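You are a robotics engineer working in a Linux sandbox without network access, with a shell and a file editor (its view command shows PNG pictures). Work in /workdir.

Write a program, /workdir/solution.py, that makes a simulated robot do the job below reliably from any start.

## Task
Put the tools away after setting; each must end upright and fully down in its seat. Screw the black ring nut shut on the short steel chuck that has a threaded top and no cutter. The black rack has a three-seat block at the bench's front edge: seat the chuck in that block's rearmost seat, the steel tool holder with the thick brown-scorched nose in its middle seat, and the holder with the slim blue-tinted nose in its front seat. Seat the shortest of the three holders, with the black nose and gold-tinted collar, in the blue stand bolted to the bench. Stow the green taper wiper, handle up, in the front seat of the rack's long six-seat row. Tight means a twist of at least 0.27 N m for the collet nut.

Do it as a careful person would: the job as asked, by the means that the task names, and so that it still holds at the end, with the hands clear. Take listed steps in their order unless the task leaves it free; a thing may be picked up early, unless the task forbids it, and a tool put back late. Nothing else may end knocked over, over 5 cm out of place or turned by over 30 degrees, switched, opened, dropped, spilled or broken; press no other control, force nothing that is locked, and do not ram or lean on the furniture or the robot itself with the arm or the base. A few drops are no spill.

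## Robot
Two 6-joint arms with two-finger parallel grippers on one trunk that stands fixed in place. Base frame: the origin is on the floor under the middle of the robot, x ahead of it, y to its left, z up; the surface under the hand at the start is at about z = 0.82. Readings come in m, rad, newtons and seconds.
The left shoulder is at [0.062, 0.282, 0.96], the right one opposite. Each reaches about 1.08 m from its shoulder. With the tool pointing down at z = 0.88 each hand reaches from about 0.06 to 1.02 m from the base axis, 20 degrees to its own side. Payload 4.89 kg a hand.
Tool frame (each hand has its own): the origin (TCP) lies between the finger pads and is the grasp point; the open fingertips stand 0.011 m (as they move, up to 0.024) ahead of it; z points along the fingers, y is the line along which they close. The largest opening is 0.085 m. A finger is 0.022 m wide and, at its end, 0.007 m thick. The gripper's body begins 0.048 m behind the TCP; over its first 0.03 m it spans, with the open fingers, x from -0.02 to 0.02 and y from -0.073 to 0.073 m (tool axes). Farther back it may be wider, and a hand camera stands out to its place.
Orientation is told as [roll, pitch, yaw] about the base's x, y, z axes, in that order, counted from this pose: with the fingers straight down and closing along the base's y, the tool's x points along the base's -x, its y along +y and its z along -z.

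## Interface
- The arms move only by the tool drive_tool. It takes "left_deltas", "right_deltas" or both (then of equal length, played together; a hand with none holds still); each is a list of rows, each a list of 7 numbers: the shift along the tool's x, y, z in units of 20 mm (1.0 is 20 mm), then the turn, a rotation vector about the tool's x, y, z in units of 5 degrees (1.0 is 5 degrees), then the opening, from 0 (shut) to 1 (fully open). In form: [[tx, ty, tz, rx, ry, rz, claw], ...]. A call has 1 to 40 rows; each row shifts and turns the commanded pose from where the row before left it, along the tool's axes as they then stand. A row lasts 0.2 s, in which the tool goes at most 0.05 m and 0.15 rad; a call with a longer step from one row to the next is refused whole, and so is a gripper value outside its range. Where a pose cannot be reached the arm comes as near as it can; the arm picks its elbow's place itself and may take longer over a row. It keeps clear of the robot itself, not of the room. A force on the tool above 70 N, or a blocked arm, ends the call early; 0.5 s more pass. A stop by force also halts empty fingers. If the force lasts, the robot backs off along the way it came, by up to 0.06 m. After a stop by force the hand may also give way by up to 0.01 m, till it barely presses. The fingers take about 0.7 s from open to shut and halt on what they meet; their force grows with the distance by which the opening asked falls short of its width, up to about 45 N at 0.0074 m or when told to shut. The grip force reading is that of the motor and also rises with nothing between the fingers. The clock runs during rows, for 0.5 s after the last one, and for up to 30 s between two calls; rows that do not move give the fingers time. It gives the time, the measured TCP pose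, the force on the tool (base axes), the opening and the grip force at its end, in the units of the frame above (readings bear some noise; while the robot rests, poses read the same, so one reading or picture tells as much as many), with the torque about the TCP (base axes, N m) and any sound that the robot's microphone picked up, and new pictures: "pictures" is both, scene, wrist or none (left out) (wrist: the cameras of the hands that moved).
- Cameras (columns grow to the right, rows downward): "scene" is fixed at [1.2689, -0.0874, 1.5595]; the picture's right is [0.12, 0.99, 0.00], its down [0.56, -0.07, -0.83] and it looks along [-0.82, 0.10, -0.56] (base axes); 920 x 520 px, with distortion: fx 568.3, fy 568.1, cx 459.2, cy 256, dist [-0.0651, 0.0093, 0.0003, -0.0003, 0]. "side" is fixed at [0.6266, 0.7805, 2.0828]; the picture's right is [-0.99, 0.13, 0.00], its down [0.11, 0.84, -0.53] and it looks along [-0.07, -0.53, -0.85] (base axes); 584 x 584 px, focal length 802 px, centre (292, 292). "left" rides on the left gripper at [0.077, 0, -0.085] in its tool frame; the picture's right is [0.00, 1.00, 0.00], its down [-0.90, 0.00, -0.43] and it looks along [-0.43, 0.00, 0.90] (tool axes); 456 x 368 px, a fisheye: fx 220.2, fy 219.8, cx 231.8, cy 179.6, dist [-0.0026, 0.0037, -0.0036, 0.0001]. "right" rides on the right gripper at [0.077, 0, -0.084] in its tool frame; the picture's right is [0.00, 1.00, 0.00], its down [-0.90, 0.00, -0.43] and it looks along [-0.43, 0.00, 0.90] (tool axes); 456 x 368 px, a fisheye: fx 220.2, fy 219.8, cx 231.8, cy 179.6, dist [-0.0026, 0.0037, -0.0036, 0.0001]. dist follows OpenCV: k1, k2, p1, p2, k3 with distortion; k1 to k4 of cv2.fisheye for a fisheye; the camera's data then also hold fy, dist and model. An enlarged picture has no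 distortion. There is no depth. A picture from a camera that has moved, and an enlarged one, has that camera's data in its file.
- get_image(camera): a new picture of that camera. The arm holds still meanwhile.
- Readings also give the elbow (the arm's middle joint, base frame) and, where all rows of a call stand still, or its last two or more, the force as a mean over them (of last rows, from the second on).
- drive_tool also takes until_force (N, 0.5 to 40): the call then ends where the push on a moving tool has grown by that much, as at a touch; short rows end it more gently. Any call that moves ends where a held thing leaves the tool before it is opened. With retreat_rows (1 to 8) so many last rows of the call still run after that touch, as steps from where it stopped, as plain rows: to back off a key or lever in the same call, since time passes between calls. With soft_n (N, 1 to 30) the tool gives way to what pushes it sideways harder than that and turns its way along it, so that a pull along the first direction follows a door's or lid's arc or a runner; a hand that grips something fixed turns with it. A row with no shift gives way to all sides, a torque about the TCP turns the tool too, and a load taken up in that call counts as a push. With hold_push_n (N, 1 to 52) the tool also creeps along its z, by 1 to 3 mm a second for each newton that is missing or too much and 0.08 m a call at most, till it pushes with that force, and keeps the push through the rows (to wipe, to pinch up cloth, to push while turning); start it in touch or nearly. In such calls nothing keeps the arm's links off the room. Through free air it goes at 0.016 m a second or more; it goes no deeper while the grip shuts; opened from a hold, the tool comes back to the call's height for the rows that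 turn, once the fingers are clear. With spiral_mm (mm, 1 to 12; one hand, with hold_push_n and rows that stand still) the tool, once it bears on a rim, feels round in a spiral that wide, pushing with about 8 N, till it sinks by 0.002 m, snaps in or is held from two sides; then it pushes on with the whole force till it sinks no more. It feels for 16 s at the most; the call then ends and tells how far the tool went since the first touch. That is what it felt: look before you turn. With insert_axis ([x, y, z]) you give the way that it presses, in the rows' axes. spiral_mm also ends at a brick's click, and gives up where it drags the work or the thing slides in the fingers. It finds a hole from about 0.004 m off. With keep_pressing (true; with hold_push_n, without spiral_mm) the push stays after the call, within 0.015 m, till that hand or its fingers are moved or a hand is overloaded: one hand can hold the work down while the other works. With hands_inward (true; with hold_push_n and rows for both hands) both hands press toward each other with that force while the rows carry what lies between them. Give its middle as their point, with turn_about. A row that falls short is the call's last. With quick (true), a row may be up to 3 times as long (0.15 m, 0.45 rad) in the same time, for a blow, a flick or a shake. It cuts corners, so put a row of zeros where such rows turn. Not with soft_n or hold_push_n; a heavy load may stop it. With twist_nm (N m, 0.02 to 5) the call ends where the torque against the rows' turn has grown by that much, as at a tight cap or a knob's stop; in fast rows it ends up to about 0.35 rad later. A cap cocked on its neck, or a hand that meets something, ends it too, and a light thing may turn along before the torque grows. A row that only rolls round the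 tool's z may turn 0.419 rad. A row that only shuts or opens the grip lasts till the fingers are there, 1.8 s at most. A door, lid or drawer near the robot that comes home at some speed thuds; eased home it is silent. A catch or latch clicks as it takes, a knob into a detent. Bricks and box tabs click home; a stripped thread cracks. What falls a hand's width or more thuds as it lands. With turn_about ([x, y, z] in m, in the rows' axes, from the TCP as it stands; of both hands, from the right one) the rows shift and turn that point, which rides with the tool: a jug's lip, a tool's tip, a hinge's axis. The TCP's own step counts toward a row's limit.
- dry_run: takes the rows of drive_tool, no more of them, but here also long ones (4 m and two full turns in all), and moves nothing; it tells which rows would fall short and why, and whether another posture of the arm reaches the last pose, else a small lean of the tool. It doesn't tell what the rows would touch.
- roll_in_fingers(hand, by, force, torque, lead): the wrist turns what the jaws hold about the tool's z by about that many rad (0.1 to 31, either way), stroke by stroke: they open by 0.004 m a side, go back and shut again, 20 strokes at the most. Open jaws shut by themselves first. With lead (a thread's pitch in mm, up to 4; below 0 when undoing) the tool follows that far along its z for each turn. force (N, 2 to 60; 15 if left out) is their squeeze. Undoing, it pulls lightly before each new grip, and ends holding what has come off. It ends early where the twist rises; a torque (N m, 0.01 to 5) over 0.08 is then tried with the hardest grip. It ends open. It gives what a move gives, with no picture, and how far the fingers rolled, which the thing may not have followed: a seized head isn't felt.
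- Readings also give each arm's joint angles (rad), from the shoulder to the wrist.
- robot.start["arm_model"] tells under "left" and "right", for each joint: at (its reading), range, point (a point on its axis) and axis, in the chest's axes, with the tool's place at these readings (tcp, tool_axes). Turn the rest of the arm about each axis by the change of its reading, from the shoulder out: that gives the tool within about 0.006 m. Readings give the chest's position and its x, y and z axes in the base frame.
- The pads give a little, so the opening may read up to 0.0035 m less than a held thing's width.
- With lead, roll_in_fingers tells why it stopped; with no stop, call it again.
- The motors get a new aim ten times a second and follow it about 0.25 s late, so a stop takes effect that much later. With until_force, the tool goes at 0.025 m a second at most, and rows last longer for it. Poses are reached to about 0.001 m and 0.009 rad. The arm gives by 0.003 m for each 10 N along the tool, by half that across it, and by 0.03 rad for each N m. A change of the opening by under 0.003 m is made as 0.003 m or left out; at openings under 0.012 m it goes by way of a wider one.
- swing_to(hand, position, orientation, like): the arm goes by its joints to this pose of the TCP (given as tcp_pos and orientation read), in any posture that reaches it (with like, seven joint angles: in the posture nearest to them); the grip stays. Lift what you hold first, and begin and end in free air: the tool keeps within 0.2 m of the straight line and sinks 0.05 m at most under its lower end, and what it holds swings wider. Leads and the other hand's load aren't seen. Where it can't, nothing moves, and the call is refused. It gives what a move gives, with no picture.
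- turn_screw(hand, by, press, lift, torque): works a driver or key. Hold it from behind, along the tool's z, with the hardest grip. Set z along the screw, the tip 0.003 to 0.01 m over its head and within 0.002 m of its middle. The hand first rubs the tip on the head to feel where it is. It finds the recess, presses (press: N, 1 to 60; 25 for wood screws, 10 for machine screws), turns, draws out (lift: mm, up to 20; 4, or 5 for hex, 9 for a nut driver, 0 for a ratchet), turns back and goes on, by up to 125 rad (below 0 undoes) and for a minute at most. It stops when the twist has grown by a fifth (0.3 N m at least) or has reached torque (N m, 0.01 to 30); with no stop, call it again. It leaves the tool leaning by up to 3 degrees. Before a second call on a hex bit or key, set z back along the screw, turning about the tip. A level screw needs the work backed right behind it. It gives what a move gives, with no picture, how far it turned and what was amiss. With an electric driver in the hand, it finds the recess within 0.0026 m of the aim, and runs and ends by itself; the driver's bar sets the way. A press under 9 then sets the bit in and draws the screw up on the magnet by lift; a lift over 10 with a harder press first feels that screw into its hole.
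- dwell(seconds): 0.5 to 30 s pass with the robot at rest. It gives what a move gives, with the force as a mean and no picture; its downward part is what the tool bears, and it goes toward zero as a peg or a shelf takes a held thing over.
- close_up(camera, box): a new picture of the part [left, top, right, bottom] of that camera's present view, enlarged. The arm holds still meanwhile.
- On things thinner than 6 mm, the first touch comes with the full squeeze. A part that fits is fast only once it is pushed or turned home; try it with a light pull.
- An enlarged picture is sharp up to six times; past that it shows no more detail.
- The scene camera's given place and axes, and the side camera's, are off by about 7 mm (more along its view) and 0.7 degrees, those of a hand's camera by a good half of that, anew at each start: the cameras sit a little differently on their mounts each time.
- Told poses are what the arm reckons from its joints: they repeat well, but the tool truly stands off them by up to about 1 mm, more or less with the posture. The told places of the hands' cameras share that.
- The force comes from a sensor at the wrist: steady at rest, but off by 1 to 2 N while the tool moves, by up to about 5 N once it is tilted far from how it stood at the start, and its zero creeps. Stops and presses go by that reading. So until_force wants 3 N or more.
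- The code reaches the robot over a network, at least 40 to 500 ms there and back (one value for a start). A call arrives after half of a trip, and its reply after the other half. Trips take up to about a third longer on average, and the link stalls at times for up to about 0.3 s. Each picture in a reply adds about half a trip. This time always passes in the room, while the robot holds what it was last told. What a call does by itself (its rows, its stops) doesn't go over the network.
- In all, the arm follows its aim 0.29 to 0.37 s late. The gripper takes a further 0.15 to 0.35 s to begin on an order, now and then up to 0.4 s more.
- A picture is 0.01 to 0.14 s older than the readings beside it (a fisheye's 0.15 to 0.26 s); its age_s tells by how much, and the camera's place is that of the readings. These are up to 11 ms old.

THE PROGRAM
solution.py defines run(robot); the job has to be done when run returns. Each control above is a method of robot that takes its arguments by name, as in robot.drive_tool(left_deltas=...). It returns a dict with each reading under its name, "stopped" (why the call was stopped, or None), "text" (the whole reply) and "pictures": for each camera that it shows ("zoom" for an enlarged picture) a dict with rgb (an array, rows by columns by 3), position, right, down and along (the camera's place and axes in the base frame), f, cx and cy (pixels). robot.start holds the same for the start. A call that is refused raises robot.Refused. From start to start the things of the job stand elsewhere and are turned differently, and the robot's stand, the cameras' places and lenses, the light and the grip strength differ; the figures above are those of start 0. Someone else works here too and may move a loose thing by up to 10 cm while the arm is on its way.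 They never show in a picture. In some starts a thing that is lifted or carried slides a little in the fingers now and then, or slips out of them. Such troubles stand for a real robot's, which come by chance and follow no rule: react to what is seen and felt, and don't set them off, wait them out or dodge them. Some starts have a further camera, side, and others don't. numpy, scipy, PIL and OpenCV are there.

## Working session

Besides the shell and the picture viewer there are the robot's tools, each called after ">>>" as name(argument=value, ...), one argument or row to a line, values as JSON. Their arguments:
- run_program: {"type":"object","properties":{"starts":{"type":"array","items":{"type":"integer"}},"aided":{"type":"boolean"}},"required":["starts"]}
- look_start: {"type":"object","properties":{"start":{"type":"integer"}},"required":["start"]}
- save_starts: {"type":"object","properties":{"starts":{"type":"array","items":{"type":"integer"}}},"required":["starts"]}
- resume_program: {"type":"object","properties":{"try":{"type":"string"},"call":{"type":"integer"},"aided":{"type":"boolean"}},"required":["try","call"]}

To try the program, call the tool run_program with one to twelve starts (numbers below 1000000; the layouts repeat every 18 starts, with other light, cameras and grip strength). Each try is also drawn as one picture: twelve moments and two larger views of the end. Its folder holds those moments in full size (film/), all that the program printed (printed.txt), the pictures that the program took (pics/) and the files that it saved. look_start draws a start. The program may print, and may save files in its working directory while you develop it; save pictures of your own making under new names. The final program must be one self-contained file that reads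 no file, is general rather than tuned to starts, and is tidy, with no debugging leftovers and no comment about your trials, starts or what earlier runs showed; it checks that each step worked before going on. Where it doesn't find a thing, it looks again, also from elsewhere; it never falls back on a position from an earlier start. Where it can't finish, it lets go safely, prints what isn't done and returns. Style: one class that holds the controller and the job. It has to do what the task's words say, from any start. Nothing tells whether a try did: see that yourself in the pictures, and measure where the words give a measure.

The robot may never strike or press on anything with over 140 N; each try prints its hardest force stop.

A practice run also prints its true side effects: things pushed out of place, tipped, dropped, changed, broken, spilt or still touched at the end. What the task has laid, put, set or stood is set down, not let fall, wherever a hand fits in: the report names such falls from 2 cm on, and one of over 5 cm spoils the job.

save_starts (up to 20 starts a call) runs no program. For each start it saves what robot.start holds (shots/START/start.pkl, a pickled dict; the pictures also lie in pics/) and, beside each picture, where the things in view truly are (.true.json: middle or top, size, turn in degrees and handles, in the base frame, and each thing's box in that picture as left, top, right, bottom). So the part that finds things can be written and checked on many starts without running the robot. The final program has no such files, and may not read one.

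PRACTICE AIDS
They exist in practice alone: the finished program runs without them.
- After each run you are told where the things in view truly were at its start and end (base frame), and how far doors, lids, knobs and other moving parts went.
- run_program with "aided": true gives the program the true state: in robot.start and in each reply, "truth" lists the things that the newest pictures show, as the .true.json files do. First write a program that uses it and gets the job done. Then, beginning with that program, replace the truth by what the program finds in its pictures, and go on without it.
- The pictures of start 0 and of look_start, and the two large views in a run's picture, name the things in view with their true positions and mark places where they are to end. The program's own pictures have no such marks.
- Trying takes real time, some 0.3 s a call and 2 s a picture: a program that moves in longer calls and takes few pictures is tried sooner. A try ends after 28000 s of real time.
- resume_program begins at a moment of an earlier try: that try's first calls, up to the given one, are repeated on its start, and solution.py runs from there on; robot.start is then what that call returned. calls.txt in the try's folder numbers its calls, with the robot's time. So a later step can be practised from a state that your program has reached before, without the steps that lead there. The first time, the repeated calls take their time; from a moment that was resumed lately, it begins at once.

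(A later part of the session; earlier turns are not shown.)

```bash
cd /workdir; cat -n src/e_*.py | tail -n +261
```

```text
   261	        room, spare = self.room(poses)
   262	        good = (room.min(1) > 0.025) & (spare > 0.02)
   263	        if not good.any():
   264	            return []
   265	        self.travel(poses[good.argmax()])
   266	        return [self.look()]
   267	
   268	    def aimed(self, target, distance, turn, tilt):
   269	        """The pose whose camera sees the target over the fingers; the turn is counted from the arm's direction."""
   270	        out = target - self.arm.base
   271	        yaw = np.arctan2(out[1], out[0]) + turn * DEG
   272	        axes = tool_axes(tool_pose(target, yaw, tilt * DEG))
   273	        return tool_pose(target - axes @ (LENS + distance * unit(np.array([-0.2, 0, 1]))), yaw, tilt * DEG)
   274	
   275	    def look_around(self, target, count=2, distance=0.3):
   276	        """Views of a point from different sides, with the other hand if this one can't get them."""
   277	        views = []
   278	        for hand in sorted(HANDS, key=lambda hand: hand != self.hand):
   279	            if len(views) == count:
   280	                break
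   281	            self.take_hand(hand)
   282	            poses = np.array([self.unwound(self.aimed(target, distance, turn, tilt))
   283	                              for turn in range(-150, 151, 25) for tilt in (5, 20, 35, 50)])
   284	            eyes = poses[:, :3] + tool_axes(poses) @ LENS
   285	            sight = self.obstacles.query(target + chain(0.3, 0.9, 16)[:, None, None] * (eyes - target))[0].min(0)
   286	            cost = self.awkwardness(poses) + 3 * ramp(sight, 0.035, 0.01) + np.abs(poses[:, 4] + 20 * DEG)
   287	            while len(views) < count and np.isfinite(cost).any():
   288	                best = np.argmin(cost + 0.3 * np.abs(poses[:, 5] - self.pose[5]))
   289	                self.travel(poses[best])
   290	                views.append(self.look())
   291	                cost = cost + 6 * ramp(np.linalg.norm(eyes - eyes[best], axis=1), 0.2, 0.05)
   292	                cost[best] = np.inf
   293	        self.carve(views)
   294	        return views
   295	
   296	    def overview(self, far=False):
   297	        """Views of the whole work area, or of its far part."""
   298	        self.take_hand('right')
   299	        self.set_gap(MAX_GAP)
   300	        stations = ([(0.2, -0.7, 20), (0.25, -0.42, 20), (0.22, -0.2, 25), (0.1, -0.3, 40)] if far else
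   301	                    [(0.1, -0.23, 0), (0.14, -0.43, 0), (0.12, -0.66, 0), (-0.07, -0.58, 20), (-0.07, -0.28, 20)])
   302	        views = [view for x, y, tilt in stations
   303	                 for view in self.look_from(tool_pose(self.front + [x, y, 0.17], 0, tilt * DEG))]
   304	        self.carve(views)
   305	        return views
   306	
   307	    def carve(self, views):
   308	        if self.heights.size and views:
   309	            heights = carve(views, self.cells.reshape(-1, 3)).reshape(self.heights.shape)
   310	            self.heights = np.minimum(self.heights, heights)
   311	
   312	    def not_clutter(self, thing):
   313	        """Takes one of the job's things out of the map of clutter."""
   314	        reach = {'nut': 0.05, 'bare chuck': 0.09}.get(thing.name, 0.062)
   315	        self.heights[np.linalg.norm(self.cells[..., :2] - thing.foot[:2], axis=2) < reach] = 0
   316	
   317	    def others(self, name):
   318	        return [thing for other, thing in self.things.items() if other not in (name, 'bare chuck')]
   319	
   320	    def find_upright(self, views, name, feet):
   321	        thing = search(views, name, feet, UP + 0 * feet, (0.005, 1e-4, 1e-4))
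   322	        return thing if thing and thing.score > FOUND else None
   323	
   324	    def find_anyhow(self, views, name, points):
   325	        """A thing that stands or lies on one of these points, or sits in or on a seat or on the chuck."""
   326	        points = points[points[:, 0] > self.front[0] - 0.075]
   327	        perches = [rim - depth * UP for rim in self.seats.values() for depth in (0, SEAT_DEPTH)]
   328	        if name == 'nut':
   329	            perches += [self.floor('black') + height * UP for height in (NUT_ON_THREAD, SHAPES['bare chuck'].height)]
   330	        feet = np.vstack([points, *(grid(perch - 0.018, perch + 0.018, 0.003, perch[2]).reshape(-1, 3)
   331	                                    for perch in perches)])
   332	        upright = search(views, name, feet, UP + 0 * feet, (0.005, 0.003, 0.03), self.others(name))
   333	        if upright and upright.score > 1.4 * FOUND and name != 'nut':
   334	            return upright
   335	        fallen = search(views, name, *fallen_places(views, name, points), (0.008, 0.008, 0.15), self.others(name))
   336	        best = max(filter(None, (upright, fallen)), key=lambda thing: thing.score, default=None)
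   337	        return best if best and best.score > FOUND else None
   338	
   339	    def by_rack(self, points, margin):
   340	        return (points[..., 1] > self.front[1] - 0.052 - margin) & (points[..., 0] > self.front[0] - 0.06 - margin)
   341	
   342	    def find_near(self, views, name, points):
   343	        """Looks for a thing over these points of the bench: on the bench, under the rack, on low things or the rack."""
   344	        raised = np.vstack([points + 0.013 * UP, points + 0.028 * UP,
   345	                            points[self.by_rack(points, 0)] + (RACK_TOP - BENCH) * UP])
   346	        return (self.find_anyhow(views, name, points)
   347	                or self.find_anyhow([covered(view, self.fixtures) for view in views], name,
   348	                                    points[self.by_rack(points, 0.1)])
   349	                or self.find_anyhow(views, name, raised))
   350	
   351	    def wider_looks(self):
   352	        """Set after set of views in which to find a thing that is not where it was."""
   353	        yield self.overview()
   354	        for back in (0.08, 0.22):
   355	            yield self.look_around(np.r_[self.front[:2] + [back, -0.02], BENCH + 0.03])
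   356	        yield self.overview(far=True)
   357	        yield self.look_around(self.front + [0.15, 0.08, 0])
   358	        yield self.overview()
   359	
   360	    def guesses(self, name):
   361	        """Places at which to look for a thing from close by: where it was last, then what wider views suggest."""
   362	        fell = name not in self.things
   363	        if not fell:
   364	            yield middle_of(self.things[name])
   365	        elif name in self.lost:
   366	            yield self.lost[name]
   367	        points = self.area(0.004, high=(0.6, 0.25))
   368	        strips = np.array_split(points[np.argsort(points[:, 1])], 4)
   369	        for views in filter(None, self.wider_looks()):
   370	            self.follow_others(views, name, fell)
   371	            found = filter(None, (self.find_near(views, name, strip) for strip in strips))
   372	            yield from map(middle_of, sorted(found, key=lambda thing: -thing.score))
   373	
   374	    def locate(self, name):
   375	        """Finds a thing from close by."""
   376	        fell = name not in self.things
   377	        for near in self.guesses(name):
   378	            for _ in range(3):
   379	                views = self.look_around(near)
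   380	                points = grid(near - 0.17, near + 0.17, 0.003, BENCH).reshape(-1, 3)
   381	                thing = views and self.find_near(views, name, points)
   382	                if not thing:
   383	                    break
   384	                if fell and name not in self.lost:
   385	                    self.not_clutter(thing)
   386	                thing = self.things[name] = at_rest(thing)
   387	                self.follow_others(views, name, fell)
   388	                if np.linalg.norm(middle_of(thing) - near) < 0.06:
   389	                    return thing
   390	                near = middle_of(thing)
   391	        self.things.pop(name, None)
   392	        raise LookupError(WORDS[name] + ' was not found')
   393	
   394	    def follow_others(self, views, name, fell):
   395	        """Notes where the other loose things in these views are now; one that fell may have knocked them over."""
   396	        for other, thing in self.things.items():
   397	            if other != name and thing.foot[2] < BENCH + 0.005 and thing.axis[2] > 0.9:
   398	                feet = grid(thing.foot - 0.12, thing.foot + 0.12, 0.004, BENCH).reshape(-1, 3)
   399	                now = self.find_upright(views, other, feet) or fell and self.find_anyhow(views, other, feet)
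   400	                if now and now.score > 1.3 * FOUND and np.linalg.norm(now.foot - thing.foot) > 0.008:
   401	                    self.things[other] = now
   402	        self.map_obstacles()
   403	
   404	    def look_at_held(self, sway=20 * DEG):
   405	        """Measures how the gripped thing sits in the fingers now, if it has swung by up to the sway; gives the view."""
   406	        view = self.look()
   407	        thing, grip, closing = self.held_thing(), self.pose[:3], tool_axes(self.pose)[:, 1]
   408	        shape, across = SHAPES[thing.name], np.cross(closing, thing.axis)
   409	        height = (grip - thing.foot) @ thing.axis
   410	        slides = np.arange(-0.09, 0.011, 0.001)
   411	        misfit = np.abs(width_at(thing.name, height - slides) - self.gap)
   412	        slides = slides[(misfit < misfit.min() + 0.005) & (height - slides < shape.height + 0.022)]
   413	        slide, swing = (part.ravel() for part in np.meshgrid(slides, np.arange(-sway, sway, 0.6 * DEG)))
   414	
   415	        def place(slide, swing, aside=0., offset=0., roll=0.):
   416	            turn = Rotation.from_rotvec(np.multiply.outer(swing, closing) + roll * across)
   417	            foot = turn.apply(thing.foot - grip + np.multiply.outer(slide, thing.axis))
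   418	            return grip + foot + aside * across + offset * closing, turn.apply(thing.axis)
   419	
   420	        feet, axes = place(slide, swing)
   421	        scores = rough_scores([view], shape, feet, axes) - np.abs(slide) - 0.07 * np.abs(swing) / sway
   422	        results = []
   423	        for i in best_spots(feet, scores, 5, 0.003):
   424	            x, matched, visible = fit(lambda x: [(view, shape, *place(*x))], [slide[i], swing[i], 0, 0, 0],
   425	                                      [0.004, 0.05, 0.001, 0.0006, 0.006], (6, 3, 2))
   426	            results.append((matched[0] / (visible[0] + 20) - abs(x[0]) - 0.07 * abs(x[1]) / sway, *x))
   427	        score, *x = max(results)
   428	        if score > 0.12:
   429	            thing.foot, thing.axis = place(*x)
   430	        self.note_held(thing)
   431	        return view
   432	
   433	    # ------------------------------------------------------------ learning the bench
   434	
   435	    def find_rack(self):
   436	        """A first idea of where the rack's front is."""
   437	        start = self.robot.start
   438	        views = [make_view(start['pictures'][hand], np.r_[start[hand + '_tcp_pos'], start[hand + '_orientation']],
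   439	                           MAX_GAP, self.mount[hand]) for hand in HANDS]
   440	        self.take_hand('left')
   441	        for x, y in ((0.55, 0.3), (0.55, 0.15), (0.55, 0.45), (0.4, 0.3), (0.7, 0.3)):
   442	            views += self.look_from(tool_pose([x, y, 1.32], 0))
   443	            rows = seat_rows(merged([find_rings(view) for view in views]))
   444	            if len(rows) > 1:
   445	                return np.r_[min(rows[0][0][0], rows[1][0][0]), rows[0][0][1:]]
   446	        raise RuntimeError('the rack was not found')
   447	
   448	    def measure_rack(self, target, stations):
   449	        """Calibrates the working hand's camera on the rack's rings; gives the short and the long row of seats."""
   450	        views = []
   451	        for further in (0, 0.05, 0.1):
   452	            for turn, tilt, distance in stations:
   453	                views += self.look_from(self.aimed(target + [further, 0, 0], distance + further, turn, tilt))
   454	            self.mount[self.hand], rings = calibrate(views)
   455	            rows = seat_rows(rings)
   456	            if len(rows) > 1 and len(rows[0]) == 3 and abs(rows[0][0][0] - rows[1][0][0]) < 0.05:
   457	                return views, rows[0], rows[1]
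   458	        raise RuntimeError("the rack's seats were not made out")
   459	
   460	    def survey(self):
   461	        """Finds the seats, the things of the job and whatever else stands on the bench."""
   462	        front = self.find_rack()
   463	        self.fixtures = grid(front - 0.06, front + [0.7, 0.22, 0], 0.015, RACK_TOP).reshape(-1, 3)
   464	        self.obstacles = cKDTree(self.fixtures)
   465	        views, block, row = self.measure_rack(front + [0.09, 0.02, 0], [
   466	            (0, 0, 0.3), (-110, 0, 0.24), (-60, 30, 0.28), (0, 40, 0.25), (50, -20, 0.28), (120, 0, 0.24)])
   467	        self.seats = {'chuck': block[2], 'wiper': row[0]}
   468	        self.take_hand('right')
   469	        more, block, _ = self.measure_rack(block[0], [
   470	            (120, 0, 0.26), (50, 10, 0.28), (0, 30, 0.3), (0, 45, 0.25), (-60, 25, 0.26), (-110, 0, 0.26)])
   471	        self.seats.update(blue=block[0], brown=block[1])
   472	        self.front = block[0]
   473	        self.fixtures = np.vstack([solid(np.r_[self.front[:2], BENCH], *box) for box in RACK])
   474	        self.obstacles = cKDTree(self.fixtures)
   475	        views = [read_colours(view, self.area(0.01)) for view in views + more]
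   476	
   477	        seen = []
   478	        for far in (False, True, False):
   479	            seen = seen[-5:] + self.overview(far)
   480	            views += seen
   481	            for name in {'bare chuck', 'nut', 'wiper', *HOLDERS} - set(self.things):
   482	                sunk = STAND_TOP - SEAT_DEPTH - BENCH if name == 'bare chuck' else 0
   483	                thing = self.find_upright(seen, name, self.area(0.004) + sunk * UP)
   484	                if thing:
   485	                    self.things[name] = thing
   486	            if len(self.things) == 6:
   487	                break
   488	        if 'bare chuck' not in self.things:
   489	            raise RuntimeError('the stand with the chuck was not found')
   490	        stand = self.seats['black'] = np.r_[self.things['bare chuck'].foot[:2], STAND_TOP]
   491	        plate = grid(stand - 0.056, stand + 0.056, 0.008, BENCH + 0.014).reshape(-1, 3)
   492	        self.fixtures = np.vstack([self.fixtures, plate, skin('stand', stand, UP)])
   493	
   494	        self.cells = grid(self.front[:2] - [0.07, 1], self.front[:2] + [0.6, -0.05], 0.01, BENCH)
   495	        self.heights = np.full(self.cells.shape[:2], 0.4)
   496	        self.carve(views)
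   497	        for thing in self.things.values():
   498	            self.not_clutter(thing)
   499	        self.map_obstacles()
   500	        return True
```

```bash
cd /workdir; cat -n src/f_*.py | head -230
```

```text
     1	
     2	    # ------------------------------------------------------------ taking and putting down
     3	
     4	    def grasp_poses(self, thing, height, tilt):
     5	        """Poses that grip a thing at a height on its axis, leaning from the axis by the tilt, from all sides."""
     6	        upright = np.array([tool_pose(UP, turn * DEG, tilt * DEG) for turn in range(0, 360, 10)])
     7	        axes = Rotation.from_rotvec(lean_of(thing.axis)).as_matrix() @ tool_axes(upright)
     8	        return pose_of(thing.foot + height * thing.axis - 0.0057 * abs(np.sin(tilt * DEG)) * axes[..., 2], axes)
     9	
    10	    def approach_cost(self, hand, poses, gap):
    11	        """The cost of coming to each pose along the fingers, or of leaving it that way."""
    12	        cost = np.zeros(len(poses))
    13	        for back in chain(0, STANDOFF, 5):
    14	            live = np.isfinite(cost)
    15	            if live.any():
    16	                cost[live] = np.maximum(cost[live], self.awkwardness(backed(poses[live], back), gap, hand))
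    17	        return cost
    18	
    19	    def placing_cost(self, hand, poses, gap):
    20	        """The cost of lowering a thing from above to each pose and leaving it there."""
    21	        above = self.awkwardness(shifted(poses, 0.07 * UP), gap, hand)
    22	        return np.maximum(above, self.approach_cost(hand, poses, gap))
    23	
    24	    def opening(self, name, height):
    25	        return min(width_at(name, height) + 0.024, MAX_GAP)
    26	
    27	    def goal_of(self, name):
    28	        """Where a thing's foot is to go."""
    29	        return self.floor('black') + 0.1 * UP if name == 'nut' else self.floor(name)
    30	
    31	    def plan_grasp(self, thing):
    32	        """Cost, hand, pose and height of the best grip on an upright thing, with an eye on putting it at its goal."""
    33	        height, tilts = GRIPS[thing.name]
    34	        gap = self.opening(thing.name, height)
    35	        there = SimpleNamespace(foot=self.goal_of(thing.name), axis=UP)
    36	        rise = max(there.foot[2] - thing.foot[2], 0) + 0.07
    37	        options = []
    38	        for hand, tilt in product(HANDS, tilts):
    39	            poses = self.grasp_poses(thing, height, tilt)
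    40	            cost = (self.approach_cost(hand, poses, gap) + 0.02 * tilt + 0.5 * (hand != self.hand)
    41	                    + np.minimum(self.awkwardness(shifted(poses, rise * UP), gap, hand) / 2, 2))
    42	            then = self.placing_cost(hand, self.grasp_poses(there, height, tilt), gap).min()
    43	            options.append((cost.min() + min(then, 50), hand, poses[cost.argmin()], height))
    44	        return min(options, key=lambda option: option[0])
    45	
    46	    def plan_any_grasp(self, thing, heights, shorts, leans):
    47	        """The best grip at any of these heights and leans from a thing's axis, as plan_grasp gives it."""
    48	        options = [NO_GRIP]
    49	        for height, short, lean in product(heights, shorts, leans):
    50	            height = SHAPES[thing.name].height - height if thing.axis[2] < -0.7 else height
    51	            poses = backed(self.grasp_poses(thing, height, lean), short)
    52	            poses = poses[tool_axes(poses)[:, 2, 2] < -0.25]
    53	            slant = tool_axes(poses)[:, 2]
    54	            for hand in HANDS if len(poses) else ():
    55	                cost = (self.approach_cost(hand, poses, self.opening(thing.name, height)) + 3 * np.abs(slant[:, 1])
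    56	                        + 1 + slant[:, 2] + 0.5 * (hand != self.hand) + 100 * (short - shorts[0]))
    57	                options.append((cost.min(), hand, poses[cost.argmin()], height))
    58	        return min(options, key=lambda option: option[0])
    59	
    60	    def plan_righting(self, thing):
    61	        """A grip on a fallen thing with which the hand can stand it up, else one to lay it so that the next can."""
    62	        short, heights = FALLEN_GRIPS[thing.name]
    63	        if self.by_rack(skin(thing.name, thing.foot, thing.axis), 0.005).any() and height_over_bench(thing) < 0.05:
    64	            return NO_GRIP
    65	        height, leans = RIGHTING[thing.name]
    66	        cost, *grip = self.plan_any_grasp(thing, [height], [short], leans)
    67	        if np.isfinite(cost):
    68	            return cost, *grip
    69	        cost, *grip = self.plan_any_grasp(thing, heights[:1], [short], (75, 90, 112, 135, -90, -112, -135))
    70	        return cost + 20, *grip
    71	
    72	    def recheck(self, thing, limit):
    73	        """Looks whether a thing is still where it was; gives how far a new fit puts it from there."""
    74	        firm = abs(height_over_bench(thing)) < 0.001
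    75	        now = placed([self.look()], thing.name, thing.foot, thing.axis,
    76	                     (0.003, 1e-4, 1e-4) if firm else (0.0015, 0.001, 0.01), (8, 4, 2))
    77	        shift = (middle_of(now) - middle_of(thing)) * [1, 1, 0]
    78	        if now.edges < FOUND or np.linalg.norm(shift) > limit:
    79	            raise RuntimeError(WORDS[thing.name] + ' has moved')
    80	        thing.foot = thing.foot + shift
    81	        return shift
    82	
    83	    def grasp(self, thing, cost, hand, pose, height):
    84	        """Comes to a thing along the fingers, looking on the way, and shuts the fingers on it."""
    85	        if not np.isfinite(cost):
    86	            raise RuntimeError('no room to grip ' + WORDS[thing.name])
    87	        self.take_hand(hand)
    88	        self.set_gap(self.opening(thing.name, height))
    89	        self.travel(backed(pose, STANDOFF))
    90	        pose = shifted(pose, self.recheck(thing, 0.007))
    91	        self.move(backed(pose, 0.045))
    92	        pose = shifted(pose, self.recheck(thing, 0.004))
    93	        if self.feel(pose, 7):
    94	            raise self.snagged('the hand met something on its way to ' + WORDS[thing.name])
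    95	        self.settle(pose, 0.0015)
    96	        self.set_gap(0)
    97	        closing = tool_axes(self.pose)[:, 1]
    98	        width = width_at(thing.name, height)
    99	        if not width - 0.006 < self.gap < (width if thing.axis[2] > 0.9 else 2 * SHAPES[thing.name].radius) + 0.006:
   100	            raise self.snagged('the fingers missed ' + WORDS[thing.name])
   101	        thing.foot = thing.foot + closing * ((self.pose[:3] - thing.foot - height * thing.axis) @ closing)
   102	        self.note_held(self.things.pop(thing.name))
   103	        self.map_obstacles()
   104	
   105	    def lift(self):
   106	        """Raises the gripped thing off what it stands on or sits in; puts it back if it has slid in the fingers."""
   107	        foot, grip = self.held_thing().foot, self.held
   108	        rise = 0.02 + max([0] + [rim[2] - foot[2] for rim in self.seats.values() if np.linalg.norm(rim - foot) < 0.04])
   109	        self.move(shifted(self.pose, rise * UP), pace=(0.008, 0.05))
   110	        if grip.name in HOLDERS and self.held_thing().axis[2] < 0.7:
   111	            self.move(shifted(self.pose, 0.04 * UP), pace=(0.008, 0.05))
   112	            self.look_at_held(SWUNG)
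   113	        elif grip.name != 'nut' and self.held_thing().axis[2] > 0.9:
   114	            self.look_at_held()
   115	            if np.linalg.norm(self.held.foot - grip.foot) > 0.013:
   116	                self.lower(rise + 0.01)
   117	                self.release()
   118	                raise RuntimeError(WORDS[grip.name] + ' slid in the fingers')
   119	
   120	    def drag_clear(self, thing):
   121	        """Grips a thing that lies under or against something wherever there is room, and draws it into the open."""
   122	        short, heights = FALLEN_GRIPS[thing.name]
   123	        leans = (60, 70, -60, -70) if thing.axis[2] > 0.7 else np.r_[30:151:15, -150:-29:15]
   124	        self.grasp(thing, *self.plan_any_grasp(thing, heights, [short, short + 0.006], leans))
   125	        points = skin(thing.name, thing.foot, thing.axis)
   126	        least, best = np.inf, None
   127	        for distance, angle in product((0.03, 0.05, 0.08, 0.11, 0.15), range(0, 360, 30)):
   128	            path = chain(0 * UP, distance * heading(angle * DEG), int(distance / 0.008))
   129	            touching = (self.obstacles.query(points + path[:, None])[0] < 0.008).sum(1)
   130	            room = self.room(shifted(self.pose, path), self.gap, loaded=False)[0].min(1)
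   131	            if (touching.max() <= touching[0] + 3 and touching[-1] == 0 and room.min() > min(room[0] - 0.001, 0.004)
   132	                    and middle_of(thing)[0] + path[-1, 0] > min(middle_of(thing)[0], self.front[0] - 0.02)):
   133	                moved = SimpleNamespace(name=thing.name, foot=thing.foot + path[-1], axis=thing.axis)
   134	                cost = 30 * distance + min((self.plan_grasp if thing.axis[2] > 0.7 else self.plan_righting)(moved)[0],
   135	                                           60 + 200 * moved.foot[1] - 200 * thing.foot[1])
   136	                if cost < least:
   137	                    least, best = cost, path[-1]
   138	        if best is None:
   139	            raise RuntimeError(WORDS[thing.name] + ' is hemmed in')
   140	        self.feel(shifted(self.pose, best), 18)
   141	        self.release()
   142	
   143	    def take(self, name):
   144	        """Finds a thing, takes it and lifts it clear. One that has fallen is first stood up on the bench."""
   145	        for _ in range(6):
   146	            thing = self.locate(name)
   147	            upright = thing.axis[2] > np.cos(30 * DEG)
   148	            grip = self.plan_grasp(thing) if upright else self.plan_righting(thing)
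   149	            if not np.isfinite(grip[0]) and (height_over_bench(thing) < 0.005 or not upright):
   150	                self.drag_clear(thing)
   151	                continue
   152	            self.grasp(thing, *grip)
   153	            self.lift()
   154	            if upright:
   155	                return
   156	            self.set_aside()
   157	        raise RuntimeError(WORDS[name] + ' could not be stood up')
   158	
   159	    def release(self):
   160	        """Opens the fingers and draws them back from what they held."""
   161	        if self.held:
   162	            self.things[self.held.name] = self.held_thing()
   163	        self.set_gap(max(self.gap + 0.024, 0.05))
   164	        self.map_obstacles()
   165	        self.move(backed(self.pose, STANDOFF), pace=CARRY)
   166	
   167	    def ways_to_put(self, point, up=None):
   168	        """The poses that put the held thing on a point, turned every way, and their costs."""
   169	        poses = np.array([self.unwound(self.pose_holding(point, turn * DEG, up)) for turn in range(0, 360, 10)])
   170	        cost = self.placing_cost(self.hand, poses, min(self.gap + 0.024, MAX_GAP))
   171	        return poses, cost + 0.3 * np.abs(poses[:, 5] - self.pose[5])
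   172	
   173	    def lower(self, distance, pace=CREEP):
   174	        """Lowers the held thing till something bears it."""
   175	        light = self.held.name in ('nut', 'wiper')
   176	        return self.feel(shifted(self.pose, -distance * UP), 6 if light else 14, pace)
   177	
   178	    def plan_aside(self, up):
   179	        """The pose that puts the held thing on a free spot where it can well be taken again; None if there is none."""
   180	        spots = self.area(0.015, (0.02, -0.75), (0.26, -0.12))
   181	        room = np.min([self.obstacles.query(spots + z * UP)[0] for z in (0.02, 0.06, 0.1)], axis=0)
   182	        costs = 4 * np.linalg.norm((spots - self.held_thing().foot)[:, :2], axis=1) + 4 * ramp(room, 0.11, 0.03)
   183	        plan_next = self.plan_grasp if up is None else self.plan_righting
   184	        least, best = np.inf, None
   185	        for i in best_spots(spots, -costs, 24, 0.05):
   186	            if costs[i] + 4 > least:
   187	                break
   188	            poses, now = self.ways_to_put(spots[i] + 0.006 * UP, up)
   189	            for j in [now.argmin()] if up is None else range(0, len(poses), 2):
   190	                thing = self.held_thing(poses[j])
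   191	                if costs[i] + now[j] < least and self.obstacles.query(skin(**vars(thing)))[0].min() > 0.015:
   192	                    cost = costs[i] + now[j] + min(plan_next(thing)[0], 60)
   193	                    if cost < least:
   194	                        least, best = cost, poses[j]
   195	        return best
   196	
   197	    def set_aside(self):
   198	        """Puts the held thing down on the bench: upright if the grip allows, else lying."""
   199	        for _ in range(3):
   200	            axis = self.held.axis
   201	            pose = self.plan_aside(None) if axis[2] < -np.cos(82 * DEG) else None
   202	            pose = self.plan_aside(unit(axis[2] * axis - UP)) if pose is None else pose
   203	            if pose is None:
   204	                raise RuntimeError('no free spot for ' + WORDS[self.held.name])
   205	            self.travel(shifted(pose, 0.03 * UP))
   206	            if self.held_thing().axis[2] < 0.9 or self.held.name == 'nut':
   207	                break
   208	            self.look_at_held(SWUNG)
   209	            if self.held.axis @ axis > np.cos(4 * DEG):
   210	                break
   211	        self.lower(0.08)
   212	        self.release()
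   213	
   214	    def recover(self):
   215	        """After a mishap: puts down what is still in the fingers, or notes where it was lost, and draws back."""
   216	        for last in (False, False, True):
   217	            try:
   218	                self.state = self.robot.dwell(seconds=1)
   219	                if self.held and self.gap < 0.005:
   220	                    foot = self.held_thing().foot
   221	                    self.lost[self.held.name] = np.r_[foot[:2], (RACK_TOP if self.by_rack(foot, 0) else BENCH) + 0.03]
   222	                    self.held = None
   223	                if not self.held:
   224	                    return self.back_off()
   225	                self.look_at_held()
   226	                if height_over_bench(self.held_thing()) < 0.003:
   227	                    return self.release()
   228	                if not last:
   229	                    return self.set_aside()
   230	                self.lower(0.4)
```

```bash
cd /workdir; cat -n src/f_*.py | tail -n +231; cat dev/hooks.py dev/drops.py dev/build.sh dev/resume.py
```

```text
   231	                self.release()
   232	            except self.mishaps:
   233	                continue
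   234	
   235	    def back_off(self):
   236	        """Opens the empty hand and draws it back along the fingers if it is near anything."""
   237	        self.set_gap(max(self.gap + 0.024, 0.05) if self.claw[self.hand] < 0.5 else self.gap)
   238	        if self.room(self.pose[None])[0].min() < 0.03:
   239	            self.move(backed(self.pose, 0.07), pace=CARRY)
   240	
   241	    # ------------------------------------------------------------ seating
   242	
   243	    def floor(self, name):
   244	        return self.seats[name] - SEAT_DEPTH * UP
   245	
   246	    def insert(self, name):
   247	        """Lowers the held thing into its seat, and lets go only once it is all the way down."""
   248	        rim = self.seats[name]
   249	        shape = SHAPES['stand' if name == 'black' else 'seat']
   250	        for _ in range(6):
   251	            view = self.look_at_held()
   252	            foot = self.held_thing().foot
   253	            depth = rim[2] - foot[2]
   254	            if depth > SEAT_DEPTH - 0.004:
   255	                return self.release()
   256	            x, matched, visible = fit(lambda x: [(view, shape, x, UP)], rim, [0.002, 0.002, 0.0005])
   257	            aim = x if matched[0] > 0.15 * visible[0] and np.linalg.norm(x - rim) < 0.005 else rim
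   258	            if abs(depth) < 0.005:      # it stands on the rim, so its foot is where the line of sight meets that level
   259	                aim = aim - (foot - view.origin) * (aim[2] - foot[2]) / (foot[2] - view.origin[2]) * [1, 1, 0]
   260	            if depth > -0.005:
   261	                self.move(shifted(self.pose, (depth + 0.01) * UP))
   262	            self.settle(self.pose_holding(aim + 0.01 * UP))
   263	            self.lower(SEAT_DEPTH + 0.025)
   264	            if self.held_thing().foot[2] < self.floor(name)[2] + 0.003:
   265	                return self.release()
   266	        self.move(shifted(self.pose, (SEAT_DEPTH + 0.02) * UP))
   267	        raise RuntimeError(WORDS[name] + ' did not go down into its seat')
   268	
   269	    def is_seated(self, name, views):
   270	        """Whether these views show a thing upright and all the way down in its seat."""
   271	        thing = placed(views, name, self.floor(name), UP, (0.001, 0.004, 0.02), (8, 4, 2))
   272	        good = (thing.edges > FOUND and np.linalg.norm(thing.foot - self.floor(name)) < 0.005
   273	                and thing.axis[2] > np.cos(4 * DEG))
   274	        if good:
   275	            self.things[name] = thing
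   276	        return good
   277	
   278	    def check_seated(self, name):
   279	        views = self.look_around(self.floor(name) + SHAPES[name].height / 2 * UP, 1, 0.27)
   280	        return bool(views) and self.is_seated(name, views)
   281	
   282	    def stow(self, name):
   283	        """Puts a thing into its seat; tells whether it is seen there."""
   284	        self.take_hand('right' if name in HOLDERS else 'left')
   285	        for other in self.things.values():
   286	            if np.linalg.norm(other.foot - self.floor(name)) < 0.04:
   287	                if other.name != name:
   288	                    raise LookupError('its seat is taken by ' + WORDS[other.name])
   289	                if self.check_seated(name):
   290	                    return True
   291	        self.take(name)
   292	        poses, cost = self.ways_to_put(self.floor(name))
   293	        if not np.isfinite(cost).any():
   294	            self.set_aside()
   295	            return False
   296	        self.travel(shifted(poses[cost.argmin()], (SEAT_DEPTH + 0.035) * UP))
   297	        self.insert(name)
   298	        return self.is_seated(name, [self.look()])
   299	
   300	    # ------------------------------------------------------------ the nut
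   301	
   302	    def measure_chuck(self):
   303	        """The foot point of the chuck in the stand, from close views."""
   304	        chuck = self.things['bare chuck']
   305	        views = self.look_around(chuck.foot + 0.08 * UP, 2, 0.19)
   306	        chuck = placed(views, 'bare chuck', chuck.foot, UP, (0.003, 0.0005, 1e-4), (8, 4, 2))
   307	        if chuck.edges > FOUND:
   308	            self.things['bare chuck'] = chuck
   309	        return self.things['bare chuck'].foot
   310	
   311	    def sweep(self, point):
   312	        """The widest range of yaws through which the hand can turn over a point, the highest first."""
   313	        yaws = posture(self.arm, tool_pose(point, 0)[None])[0][0] + np.arange(-160, 161, 10) * DEG
   314	        room = self.room(np.array([tool_pose(point, yaw) for yaw in yaws]), 0.064, loaded=False)[0].min(1)
   315	        clear = room > max(0, min(0.012, room.max() - 0.002))
   316	        runs = np.split(np.arange(len(yaws)), np.flatnonzero(~clear))
   317	        run = max((run[clear[run]] for run in runs), key=len)
   318	        if len(run) < 7:
   319	            raise RuntimeError('no room to turn the nut')
   320	        return yaws[run[-1]], yaws[run[0]]
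   321	
   322	    def turning(self, angle, step):
   323	        """Rows that turn the hand clockwise about its own axis."""
   324	        count = int(np.ceil(abs(angle) / step))
   325	        return [[0., 0., 0., 0., 0., float(angle / count / DEG / 5), self.claw[self.hand]]] * count
   326	
   327	    def regrip(self, point, yaw):
   328	        """Lets go of the nut on the chuck, turns the hand to this yaw and grips it again."""
   329	        self.set_gap(0.064)
   330	        self.move(tool_pose(point + 0.004 * UP, self.pose[5]))
   331	        self.move(tool_pose(point + 0.004 * UP, yaw))
   332	        self.settle(tool_pose(point, yaw))
   333	        self.set_gap(0)
   334	        if abs(self.gap - width_at('nut', 0.015)) > 0.003:
   335	            self.turned = None
   336	            raise RuntimeError('the nut is not on the chuck')
   337	
   338	    def start_nut(self):
   339	        """Brings the nut over the chuck and lowers it onto the thread."""
   340	        self.take_hand('left')
   341	        chuck = self.measure_chuck()
   342	        self.take('nut')
   343	        over = chuck + 0.125 * UP
   344	        if not np.isfinite(self.placing_cost(self.hand, tool_pose(chuck + 0.11 * UP, 0)[None], 0.064)[0]):
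   345	            self.set_aside()
   346	            return False
   347	        self.travel(self.pose_holding(over, self.sweep(chuck + 0.11 * UP)[0] - self.pose_holding(over)[5]))
   348	        for width in (3, 4, 5):
   349	            self.look_at_held()
   350	            self.settle(self.pose_holding(chuck + 0.104 * UP))
   351	            self.lower(0.03, (0.002, 0.03))
   352	            if self.held_thing().foot[2] - chuck[2] > NUT_ON_THREAD + 0.004:
   353	                self.drive(self.still(2), hold_push_n=10, spiral_mm=width)
   354	            if self.held_thing().foot[2] - chuck[2] < NUT_ON_THREAD + 0.004:
   355	                self.lost['nut'] = middle_of(self.held_thing())
   356	                self.held, self.turned = None, 0.
   357	                return True
   358	            self.move(shifted(self.pose, 0.025 * UP))
   359	        raise RuntimeError('the nut did not go onto the thread')
   360	
   361	    def run_nut(self, point, angle, twist):
   362	        """Turns the nut stroke by stroke, by this angle (below 0: off) or till the twist rises."""
   363	        first, last = self.sweep(point)[::1 if angle > 0 else -1]
   364	        goal = self.turned + angle
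   365	        while (goal - self.turned) * np.sign(angle) > 0:
   366	            if self.claw[self.hand] > 0 or abs(self.pose[5] - last) < 0.5:
   367	                self.regrip(point, first)
   368	            before = self.pose[5]
   369	            stopped = self.drive(self.turning(before - last, 20 * DEG), hold_push_n=12, twist_nm=twist)
   370	            self.turned += before - self.pose[5]
   371	            if stopped or abs(before - self.pose[5]) < 0.1:
   372	                return
   373	
   374	    def tighten(self, point):
   375	        """Presses the fingertips on the nut's top and turns it. Gives the twist reached and the height of the top.
   376	
   377	        The push keeps the chuck from spinning in the stand, and all the twist that is read goes through the nut.
   378	        """
   379	        over = tool_pose(point + 0.035 * UP, np.mean(self.sweep(point)) + 20 * DEG)
   380	        self.set_gap(0.064)
   381	        self.move(np.r_[over[:5], self.pose[5]])
   382	        self.move(over)
   383	        self.set_gap(0.033)
   384	        self.settle(over)
   385	        rest = self.twist
   386	        self.feel(shifted(over, -0.025 * UP), 5, (0.002, 0.03))
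   387	        top = self.pose[2] - FINGERTIPS
   388	        twist = 0.
   389	        self.drive([[0., 0., 0.1, 0., 0., 0., self.claw[self.hand]]] * 5)
   390	        for _ in range(5):
   391	            self.drive(self.still(10) + self.turning(8 * DEG, 0.5 * DEG) + self.still(3), hold_push_n=48)
   392	            twist = max(twist, self.twist - rest)
   393	            if twist > TIGHT:
   394	                break
   395	        self.drive([[0., 0., -0.4, 0., 0., 0., self.claw[self.hand]]] * 5)
   396	        self.move(shifted(over, 0.03 * UP))
   397	        return twist, top
   398	
   399	    def screw_nut(self):
   400	        """Screws the nut onto the chuck; tells whether it is down and tight."""
   401	        if self.turned is None and not self.start_nut():
   402	            return False
   403	        chuck = self.things['bare chuck'].foot
   404	        shut = chuck[2] + NUT_SHUT + SHAPES['nut'].height
   405	        point = np.r_[self.lost['nut'][:2], shut + 0.001]
   406	        self.run_nut(point, 6 * np.pi, 0.14)
   407	        twist, top = self.tighten(point)
   408	        if twist > TIGHT_ENOUGH and top < shut + 0.0025 and self.turned > 2 * np.pi:
   409	            self.things['chuck'] = SimpleNamespace(name='chuck', foot=self.things.pop('bare chuck').foot, axis=UP)
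   410	            self.map_obstacles()
   411	            print('The nut is shut with a twist of %.2f N m.' % twist)
   412	            return True
   413	        if twist > TIGHT_ENOUGH or top > shut + 0.005:
   414	            self.run_nut(point, -min(self.turned, 4 * np.pi) - np.pi, 1.)
   415	            self.turned = None
   416	            raise RuntimeError('the nut went on askew')
   417	        raise RuntimeError('the nut reached a twist of only %.2f N m' % twist)
   418	
   419	    # ------------------------------------------------------------ all of it
   420	
   421	    def attempt(self, step, *arguments):
   422	        """Tries a step till it has worked; gives None, or why it has not."""
   423	        why = 'it did not come out right'
   424	        for _ in range(TRIES):
   425	            try:
   426	                if step(*arguments):
   427	                    return None
   428	            except self.mishaps as mishap:
   429	                why = str(mishap)
   430	                print('Trying again: %s.' % why)
   431	                self.recover()
   432	            except LookupError as reason:
   433	                self.recover()
   434	                return str(reason)
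   435	        return why
   436	
   437	    def do_job(self):
   438	        """Does the steps in their order, looks at every seat once more, and prints what is not done."""
   439	        undone = {'the whole job': self.attempt(self.survey)}
   440	        if not any(undone.values()):
   441	            undone['screwing the nut shut'] = self.attempt(self.screw_nut)
   442	            if undone['screwing the nut shut']:
   443	                undone['seating the chuck'] = 'its nut is not shut'
   444	            for name in ORDER + ORDER:
   445	                step = 'seating ' + WORDS[name]
   446	                undone[step] = undone.get(step) or self.attempt(self.stow, name)
   447	        undone['drawing the hand back'] = self.attempt(self.park)
   448	        print('\n'.join('Not done: %s (%s).' % item for item in undone.items() if item[1]) or 'All is put away.')
   449	
   450	
   451	def run(robot):
   452	    ToolStower(robot).do_job()


import pickle, traceback, time
KIND={0.174:'brown',0.185:'blue',0.154:'black'}
NAMES={'collet nut':'nut','collet chuck':'chuck','taper wiper':'wiper','assembly stand':'stand'}
np.set_printoptions(suppress=True,linewidth=250,precision=3)
_print=print
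def print(*a,**k):
    if not str(a[0]).startswith(('Trying','The nut is')): _print(*a,**k)
class Spy:
    def __init__(s,r,dev): s._r=r; s._d=dev; s.start=r.start; s.Refused=r.Refused; s.n=0
    def __getattr__(s,k):
        f=getattr(s._r,k)
        def g(**kw):
            rep=f(**kw); s.n+=1; s._d.saw(k,kw,rep); return rep
        return g
class Dev(ToolStower):
    def __init__(s,robot):
        s.T={}; s.out=[]; s.f=open('log.txt','w'); s.short=[]; s.ctx=''
        super().__init__(Spy(robot,s)); s.saw('start',{},robot.start)
    def saw(s,k,kw,rep):
        for t in rep.get('truth') or []:
            n=t['name']; n=KIND.get(max(t['size']),n) if n=='tool holder' else NAMES.get(n,n)
            s.T[n]=t
        if k=='drive_tool':
            h=s.hand; rows=kw.get(h+'_deltas',[]); o={a:b for a,b in kw.items() if 'deltas' not in a}
            heard=[l for l in rep['text'].split('\n') if 'heard' in l]
            print('   #%d t%.0f'%(s.robot.n,rep['clock']),h[0],len(rows),o or '',rep[h+'_tcp_pos'],np.round(np.degrees(rep[h+'_orientation']),1),'F',rep[h+'_contact_force'],'T',rep[h+'_wrist_torque'],'gap',rep[h+'_finger_gap'],rep[h+'_grasp_force'],(rep['stopped'] or '')[:90],*heard,file=s.f,flush=True)
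    def log(s,*w):
        print('#%d'%s.robot.n,*w,file=s.f,flush=True)
        if w[0]=='MISHAP' and 'Error' in traceback.format_exc()[-200:] and 'RuntimeError' not in traceback.format_exc()[-300:]: print(traceback.format_exc(),file=s.f)
        if w[0] in('MISHAP','MISHAP2','twist','UNDONE'): s.short.append('T%.2f'%w[1] if w[0]=='twist' else '#%d '%s.robot.n+' '.join(str(x).replace('the ','').replace(' in fingers','')[:45] for x in w if x!='MISHAP'))
    def err(s,name,foot,axis):
        t=s.T.get(name.replace('bare ',''))
        if not t or 'centre' not in t: return ''
        h=0.098 if 'chuck' in name else SHAPES[name].height
        return 'err %s tilt %.1f true %s'%(np.round((foot+axis*h/2-t['centre'])*1000,1),np.degrees(np.arccos(min(axis[2],1))),t['tilt'])
    def look(s):
        v=super().look()
        import inspect
        tag=inspect.stack()[1].function+'<'+inspect.stack()[2].function
        s.out.append(dict(tag=tag,n=s.robot.n,hand=s.hand,pic=dict(rgb=v.rgb,position=v.told_origin,right=v.told_axes[0],down=v.told_axes[1],along=v.told_axes[2],f=v.focal[0],fy=v.focal[1],cx=v.centre[0],cy=v.centre[1],dist=v.dist,model='fisheye'),pose=s.pose,gap=s.gap,T=dict(s.T),held=s.held and dict(vars(s.held)),things={k:dict(foot=t.foot,axis=t.axis) for k,t in s.things.items()}))
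        s.log('look',len(s.out)-1,tag); return v
    def look_at_held(s,*k):
        a=s.held; v=super().look_at_held(*k); b=s.held; s.out[-1]['held2']=dict(vars(b))
        s.log('held',b.name,'shift',np.round((b.foot-a.foot)*1000,1),'turn %.1f'%np.degrees(np.arccos(min(1,a.axis@b.axis))),s.err(b.name,s.held_thing().foot,s.held_thing().axis)); return v
    def locate(s,name):
        old=s.things.get(name)
        try: t=super().locate(name)
        except LookupError:
            s.short.append('LOST %s %s'%(name,s.T.get(name,{}).get('centre'))); raise
        if t.axis[2]<0.9: s.short.append('%s@%.0f'%(name,np.degrees(np.arccos(t.axis[2]))))
        elif old is not None and np.linalg.norm(old.foot-t.foot)>0.015: s.short.append('%s moved %.2f'%(name,np.linalg.norm(old.foot-t.foot)))
        s.log('located',name,t.foot,t.axis,'%.2f'%t.edges,s.err(name,t.foot,t.axis)); return t
    def recheck(s,t,limit):
        try: d=super().recheck(t,limit); s.log('recheck',t.name,np.round(d*1000,1),s.err(t.name,t.foot,t.axis)); return d
        except RuntimeError: s.log('recheck FAILED',t.name,s.err(t.name,t.foot,t.axis)); raise
    def measure_chuck(s):
        f=super().measure_chuck(); s.log('chuck',s.err('chuck',f,UP)); return f
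    def is_seated(s,name,views):
        r=super().is_seated(name,views); t=placed(views, name, s.floor(name), UP, (0.001, 0.004, 0.02), (8, 4, 2)); s.log('seated',name,r,'%.2f'%t.edges,np.round((t.foot-s.floor(name))*1000,1),s.err(name,t.foot,t.axis)); return r
    def survey(s):
        super().survey()
        s.log('mounts',*[np.round(m*1000,1) for m in s.mount.values()])
        for n,t in s.things.items(): s.log('survey',n,'%.2f'%t.score,t.foot,s.err(n,t.foot,t.axis))
        return True
    def attempt(s,step,*a):
        def f(*a):
            try: return step(*a)
            except Exception as e:
                s.log('MISHAP',str(e))
                if type(e) not in (RuntimeError,LookupError): print(traceback.format_exc(),file=s.f); s.short.append('EXC '+type(e).__name__)
                raise
        return super().attempt(f,*a)
    def tighten(s,p):
        r=super().tighten(p); s.log('twist',r[0],'top',r[1],s.turned/DEG); return r
    def dump(s):
        pickle.dump(s.out,open('views.pkl','wb'))
        pickle.dump({k:getattr(s,k) for k in('mount','seats','front','cells','heights','fixtures')},open('world.pkl','wb'))
def run(robot):
    d=Dev(robot)
    try: d.do_job()
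    except Exception: print(traceback.format_exc()[-700:]); d.log(traceback.format_exc())
    finally: d.dump(); print('; '.join(d.short)[-900:])


class Drop(Dev):
    def __init__(s,robot):
        super().__init__(robot)
        s.rng=np.random.default_rng(int(abs(robot.start['left_tcp_pos'][0]*1e4)+abs(robot.start['right_tcp_pos'][1]*1e5)))
        s.todrop=set(s.rng.permutation(DROPS)[:3])
    def travel(s,goal):
        if s.held and s.held.name in s.todrop:
            s.todrop.remove(s.held.name)
            if s.held.name=='nut':
                p=shifted(s.pose,0.13*UP); p[5]=s.unwound(p*[1,1,1,1,1,0])[5]; s.move(shifted(s.pose,0.13*UP),p); p=p.copy(); p[4]=-s.rng.uniform(45,80)*DEG; s.move(p)
                for c in (0.8,0.): s.state=s.robot.drive_tool(**{s.hand+'_deltas':[[0,0,0,0,0,0,c]]})
                raise RuntimeError('DROP nut')
            way=[s.pose]+list(s.route(s.unwound(goal))); d=s.rng.uniform(0.06,0.2)
            if s.held.name=='nut': d+=0.02
            for a,b in zip(way,way[1:]):
                L=np.linalg.norm((b-a)[:3])
                if L>d:
                    poses=np.vstack([a,between(a,a+(b-a)*min(1,(d+0.03)/L),*CARRY)])
                    rows=rows_of(poses,0.)
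                    for r in rows[-3:]: r[6]=min(1.,(s.gap+0.012)/MAX_GAP)
                    s.state=s.robot.drive_tool(**{s.hand+'_deltas':rows}); break
                s.move(b); d-=L
            else:
                s.state=s.robot.drive_tool(**{s.hand+'_deltas':[[0,0,0,0,0,0,min(1.,(s.gap+0.012)/MAX_GAP)]]})
            s.state=s.robot.drive_tool(**{s.hand+'_deltas':[[0,0,0,0,0,0,0.]]})
            raise RuntimeError('DROP '+s.held.name)
        super().travel(goal)
    def drag_clear(s,t):
        s.short.append('drag'); s.log('drag'); super().drag_clear(t)
def run(robot):
    d=Drop(robot)
    try: d.do_job()
    except Exception: print(traceback.format_exc()[-700:]); d.log(traceback.format_exc())
    finally: d.dump(); print('; '.join(d.short).replace('MISHAP','M')[-1100:])
DROPS=['nut','chuck','brown','blue','black','wiper']
#!/bin/bash
cd /workdir; cat src/[a-f]_*.py "$@" > solution.py; python -m py_compile solution.py && python -m pyflakes solution.py 2>/dev/null | head


def run(robot):
    RUN,N,STEP=RESUME
    exec(open('/workdir/dev/st0.py').read(),globals())
    W=pickle.load(open(f'/workdir/runs/{RUN}/world.pkl','rb')); V=pickle.load(open(f'/workdir/runs/{RUN}/views.pkl','rb'))
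    v=[v for v in V if v['n']<=N][-1]
    for k in ('arm_model','chest position'): robot.start.setdefault(k,ST[k])
    d=Dev(robot); d.__dict__.update(W); d.hand=v['hand']
    d.claw={h:min(1,robot.start[h+'_finger_gap']/MAX_GAP) for h in HANDS}
    d.things={k:SimpleNamespace(name=k,foot=t['foot'],axis=t['axis']) for k,t in v['things'].items()}
    for n in ORDER+('nut',):
        if n in v['T']: d.lost[n]=np.array(v['T'][n]['centre'])
    d.map_obstacles()
    try: print(d.attempt(*eval(STEP)))
    except Exception: print(traceback.format_exc()[-700:]); d.log(traceback.format_exc())
    finally: d.dump(); print('; '.join(d.short)[-900:])
```

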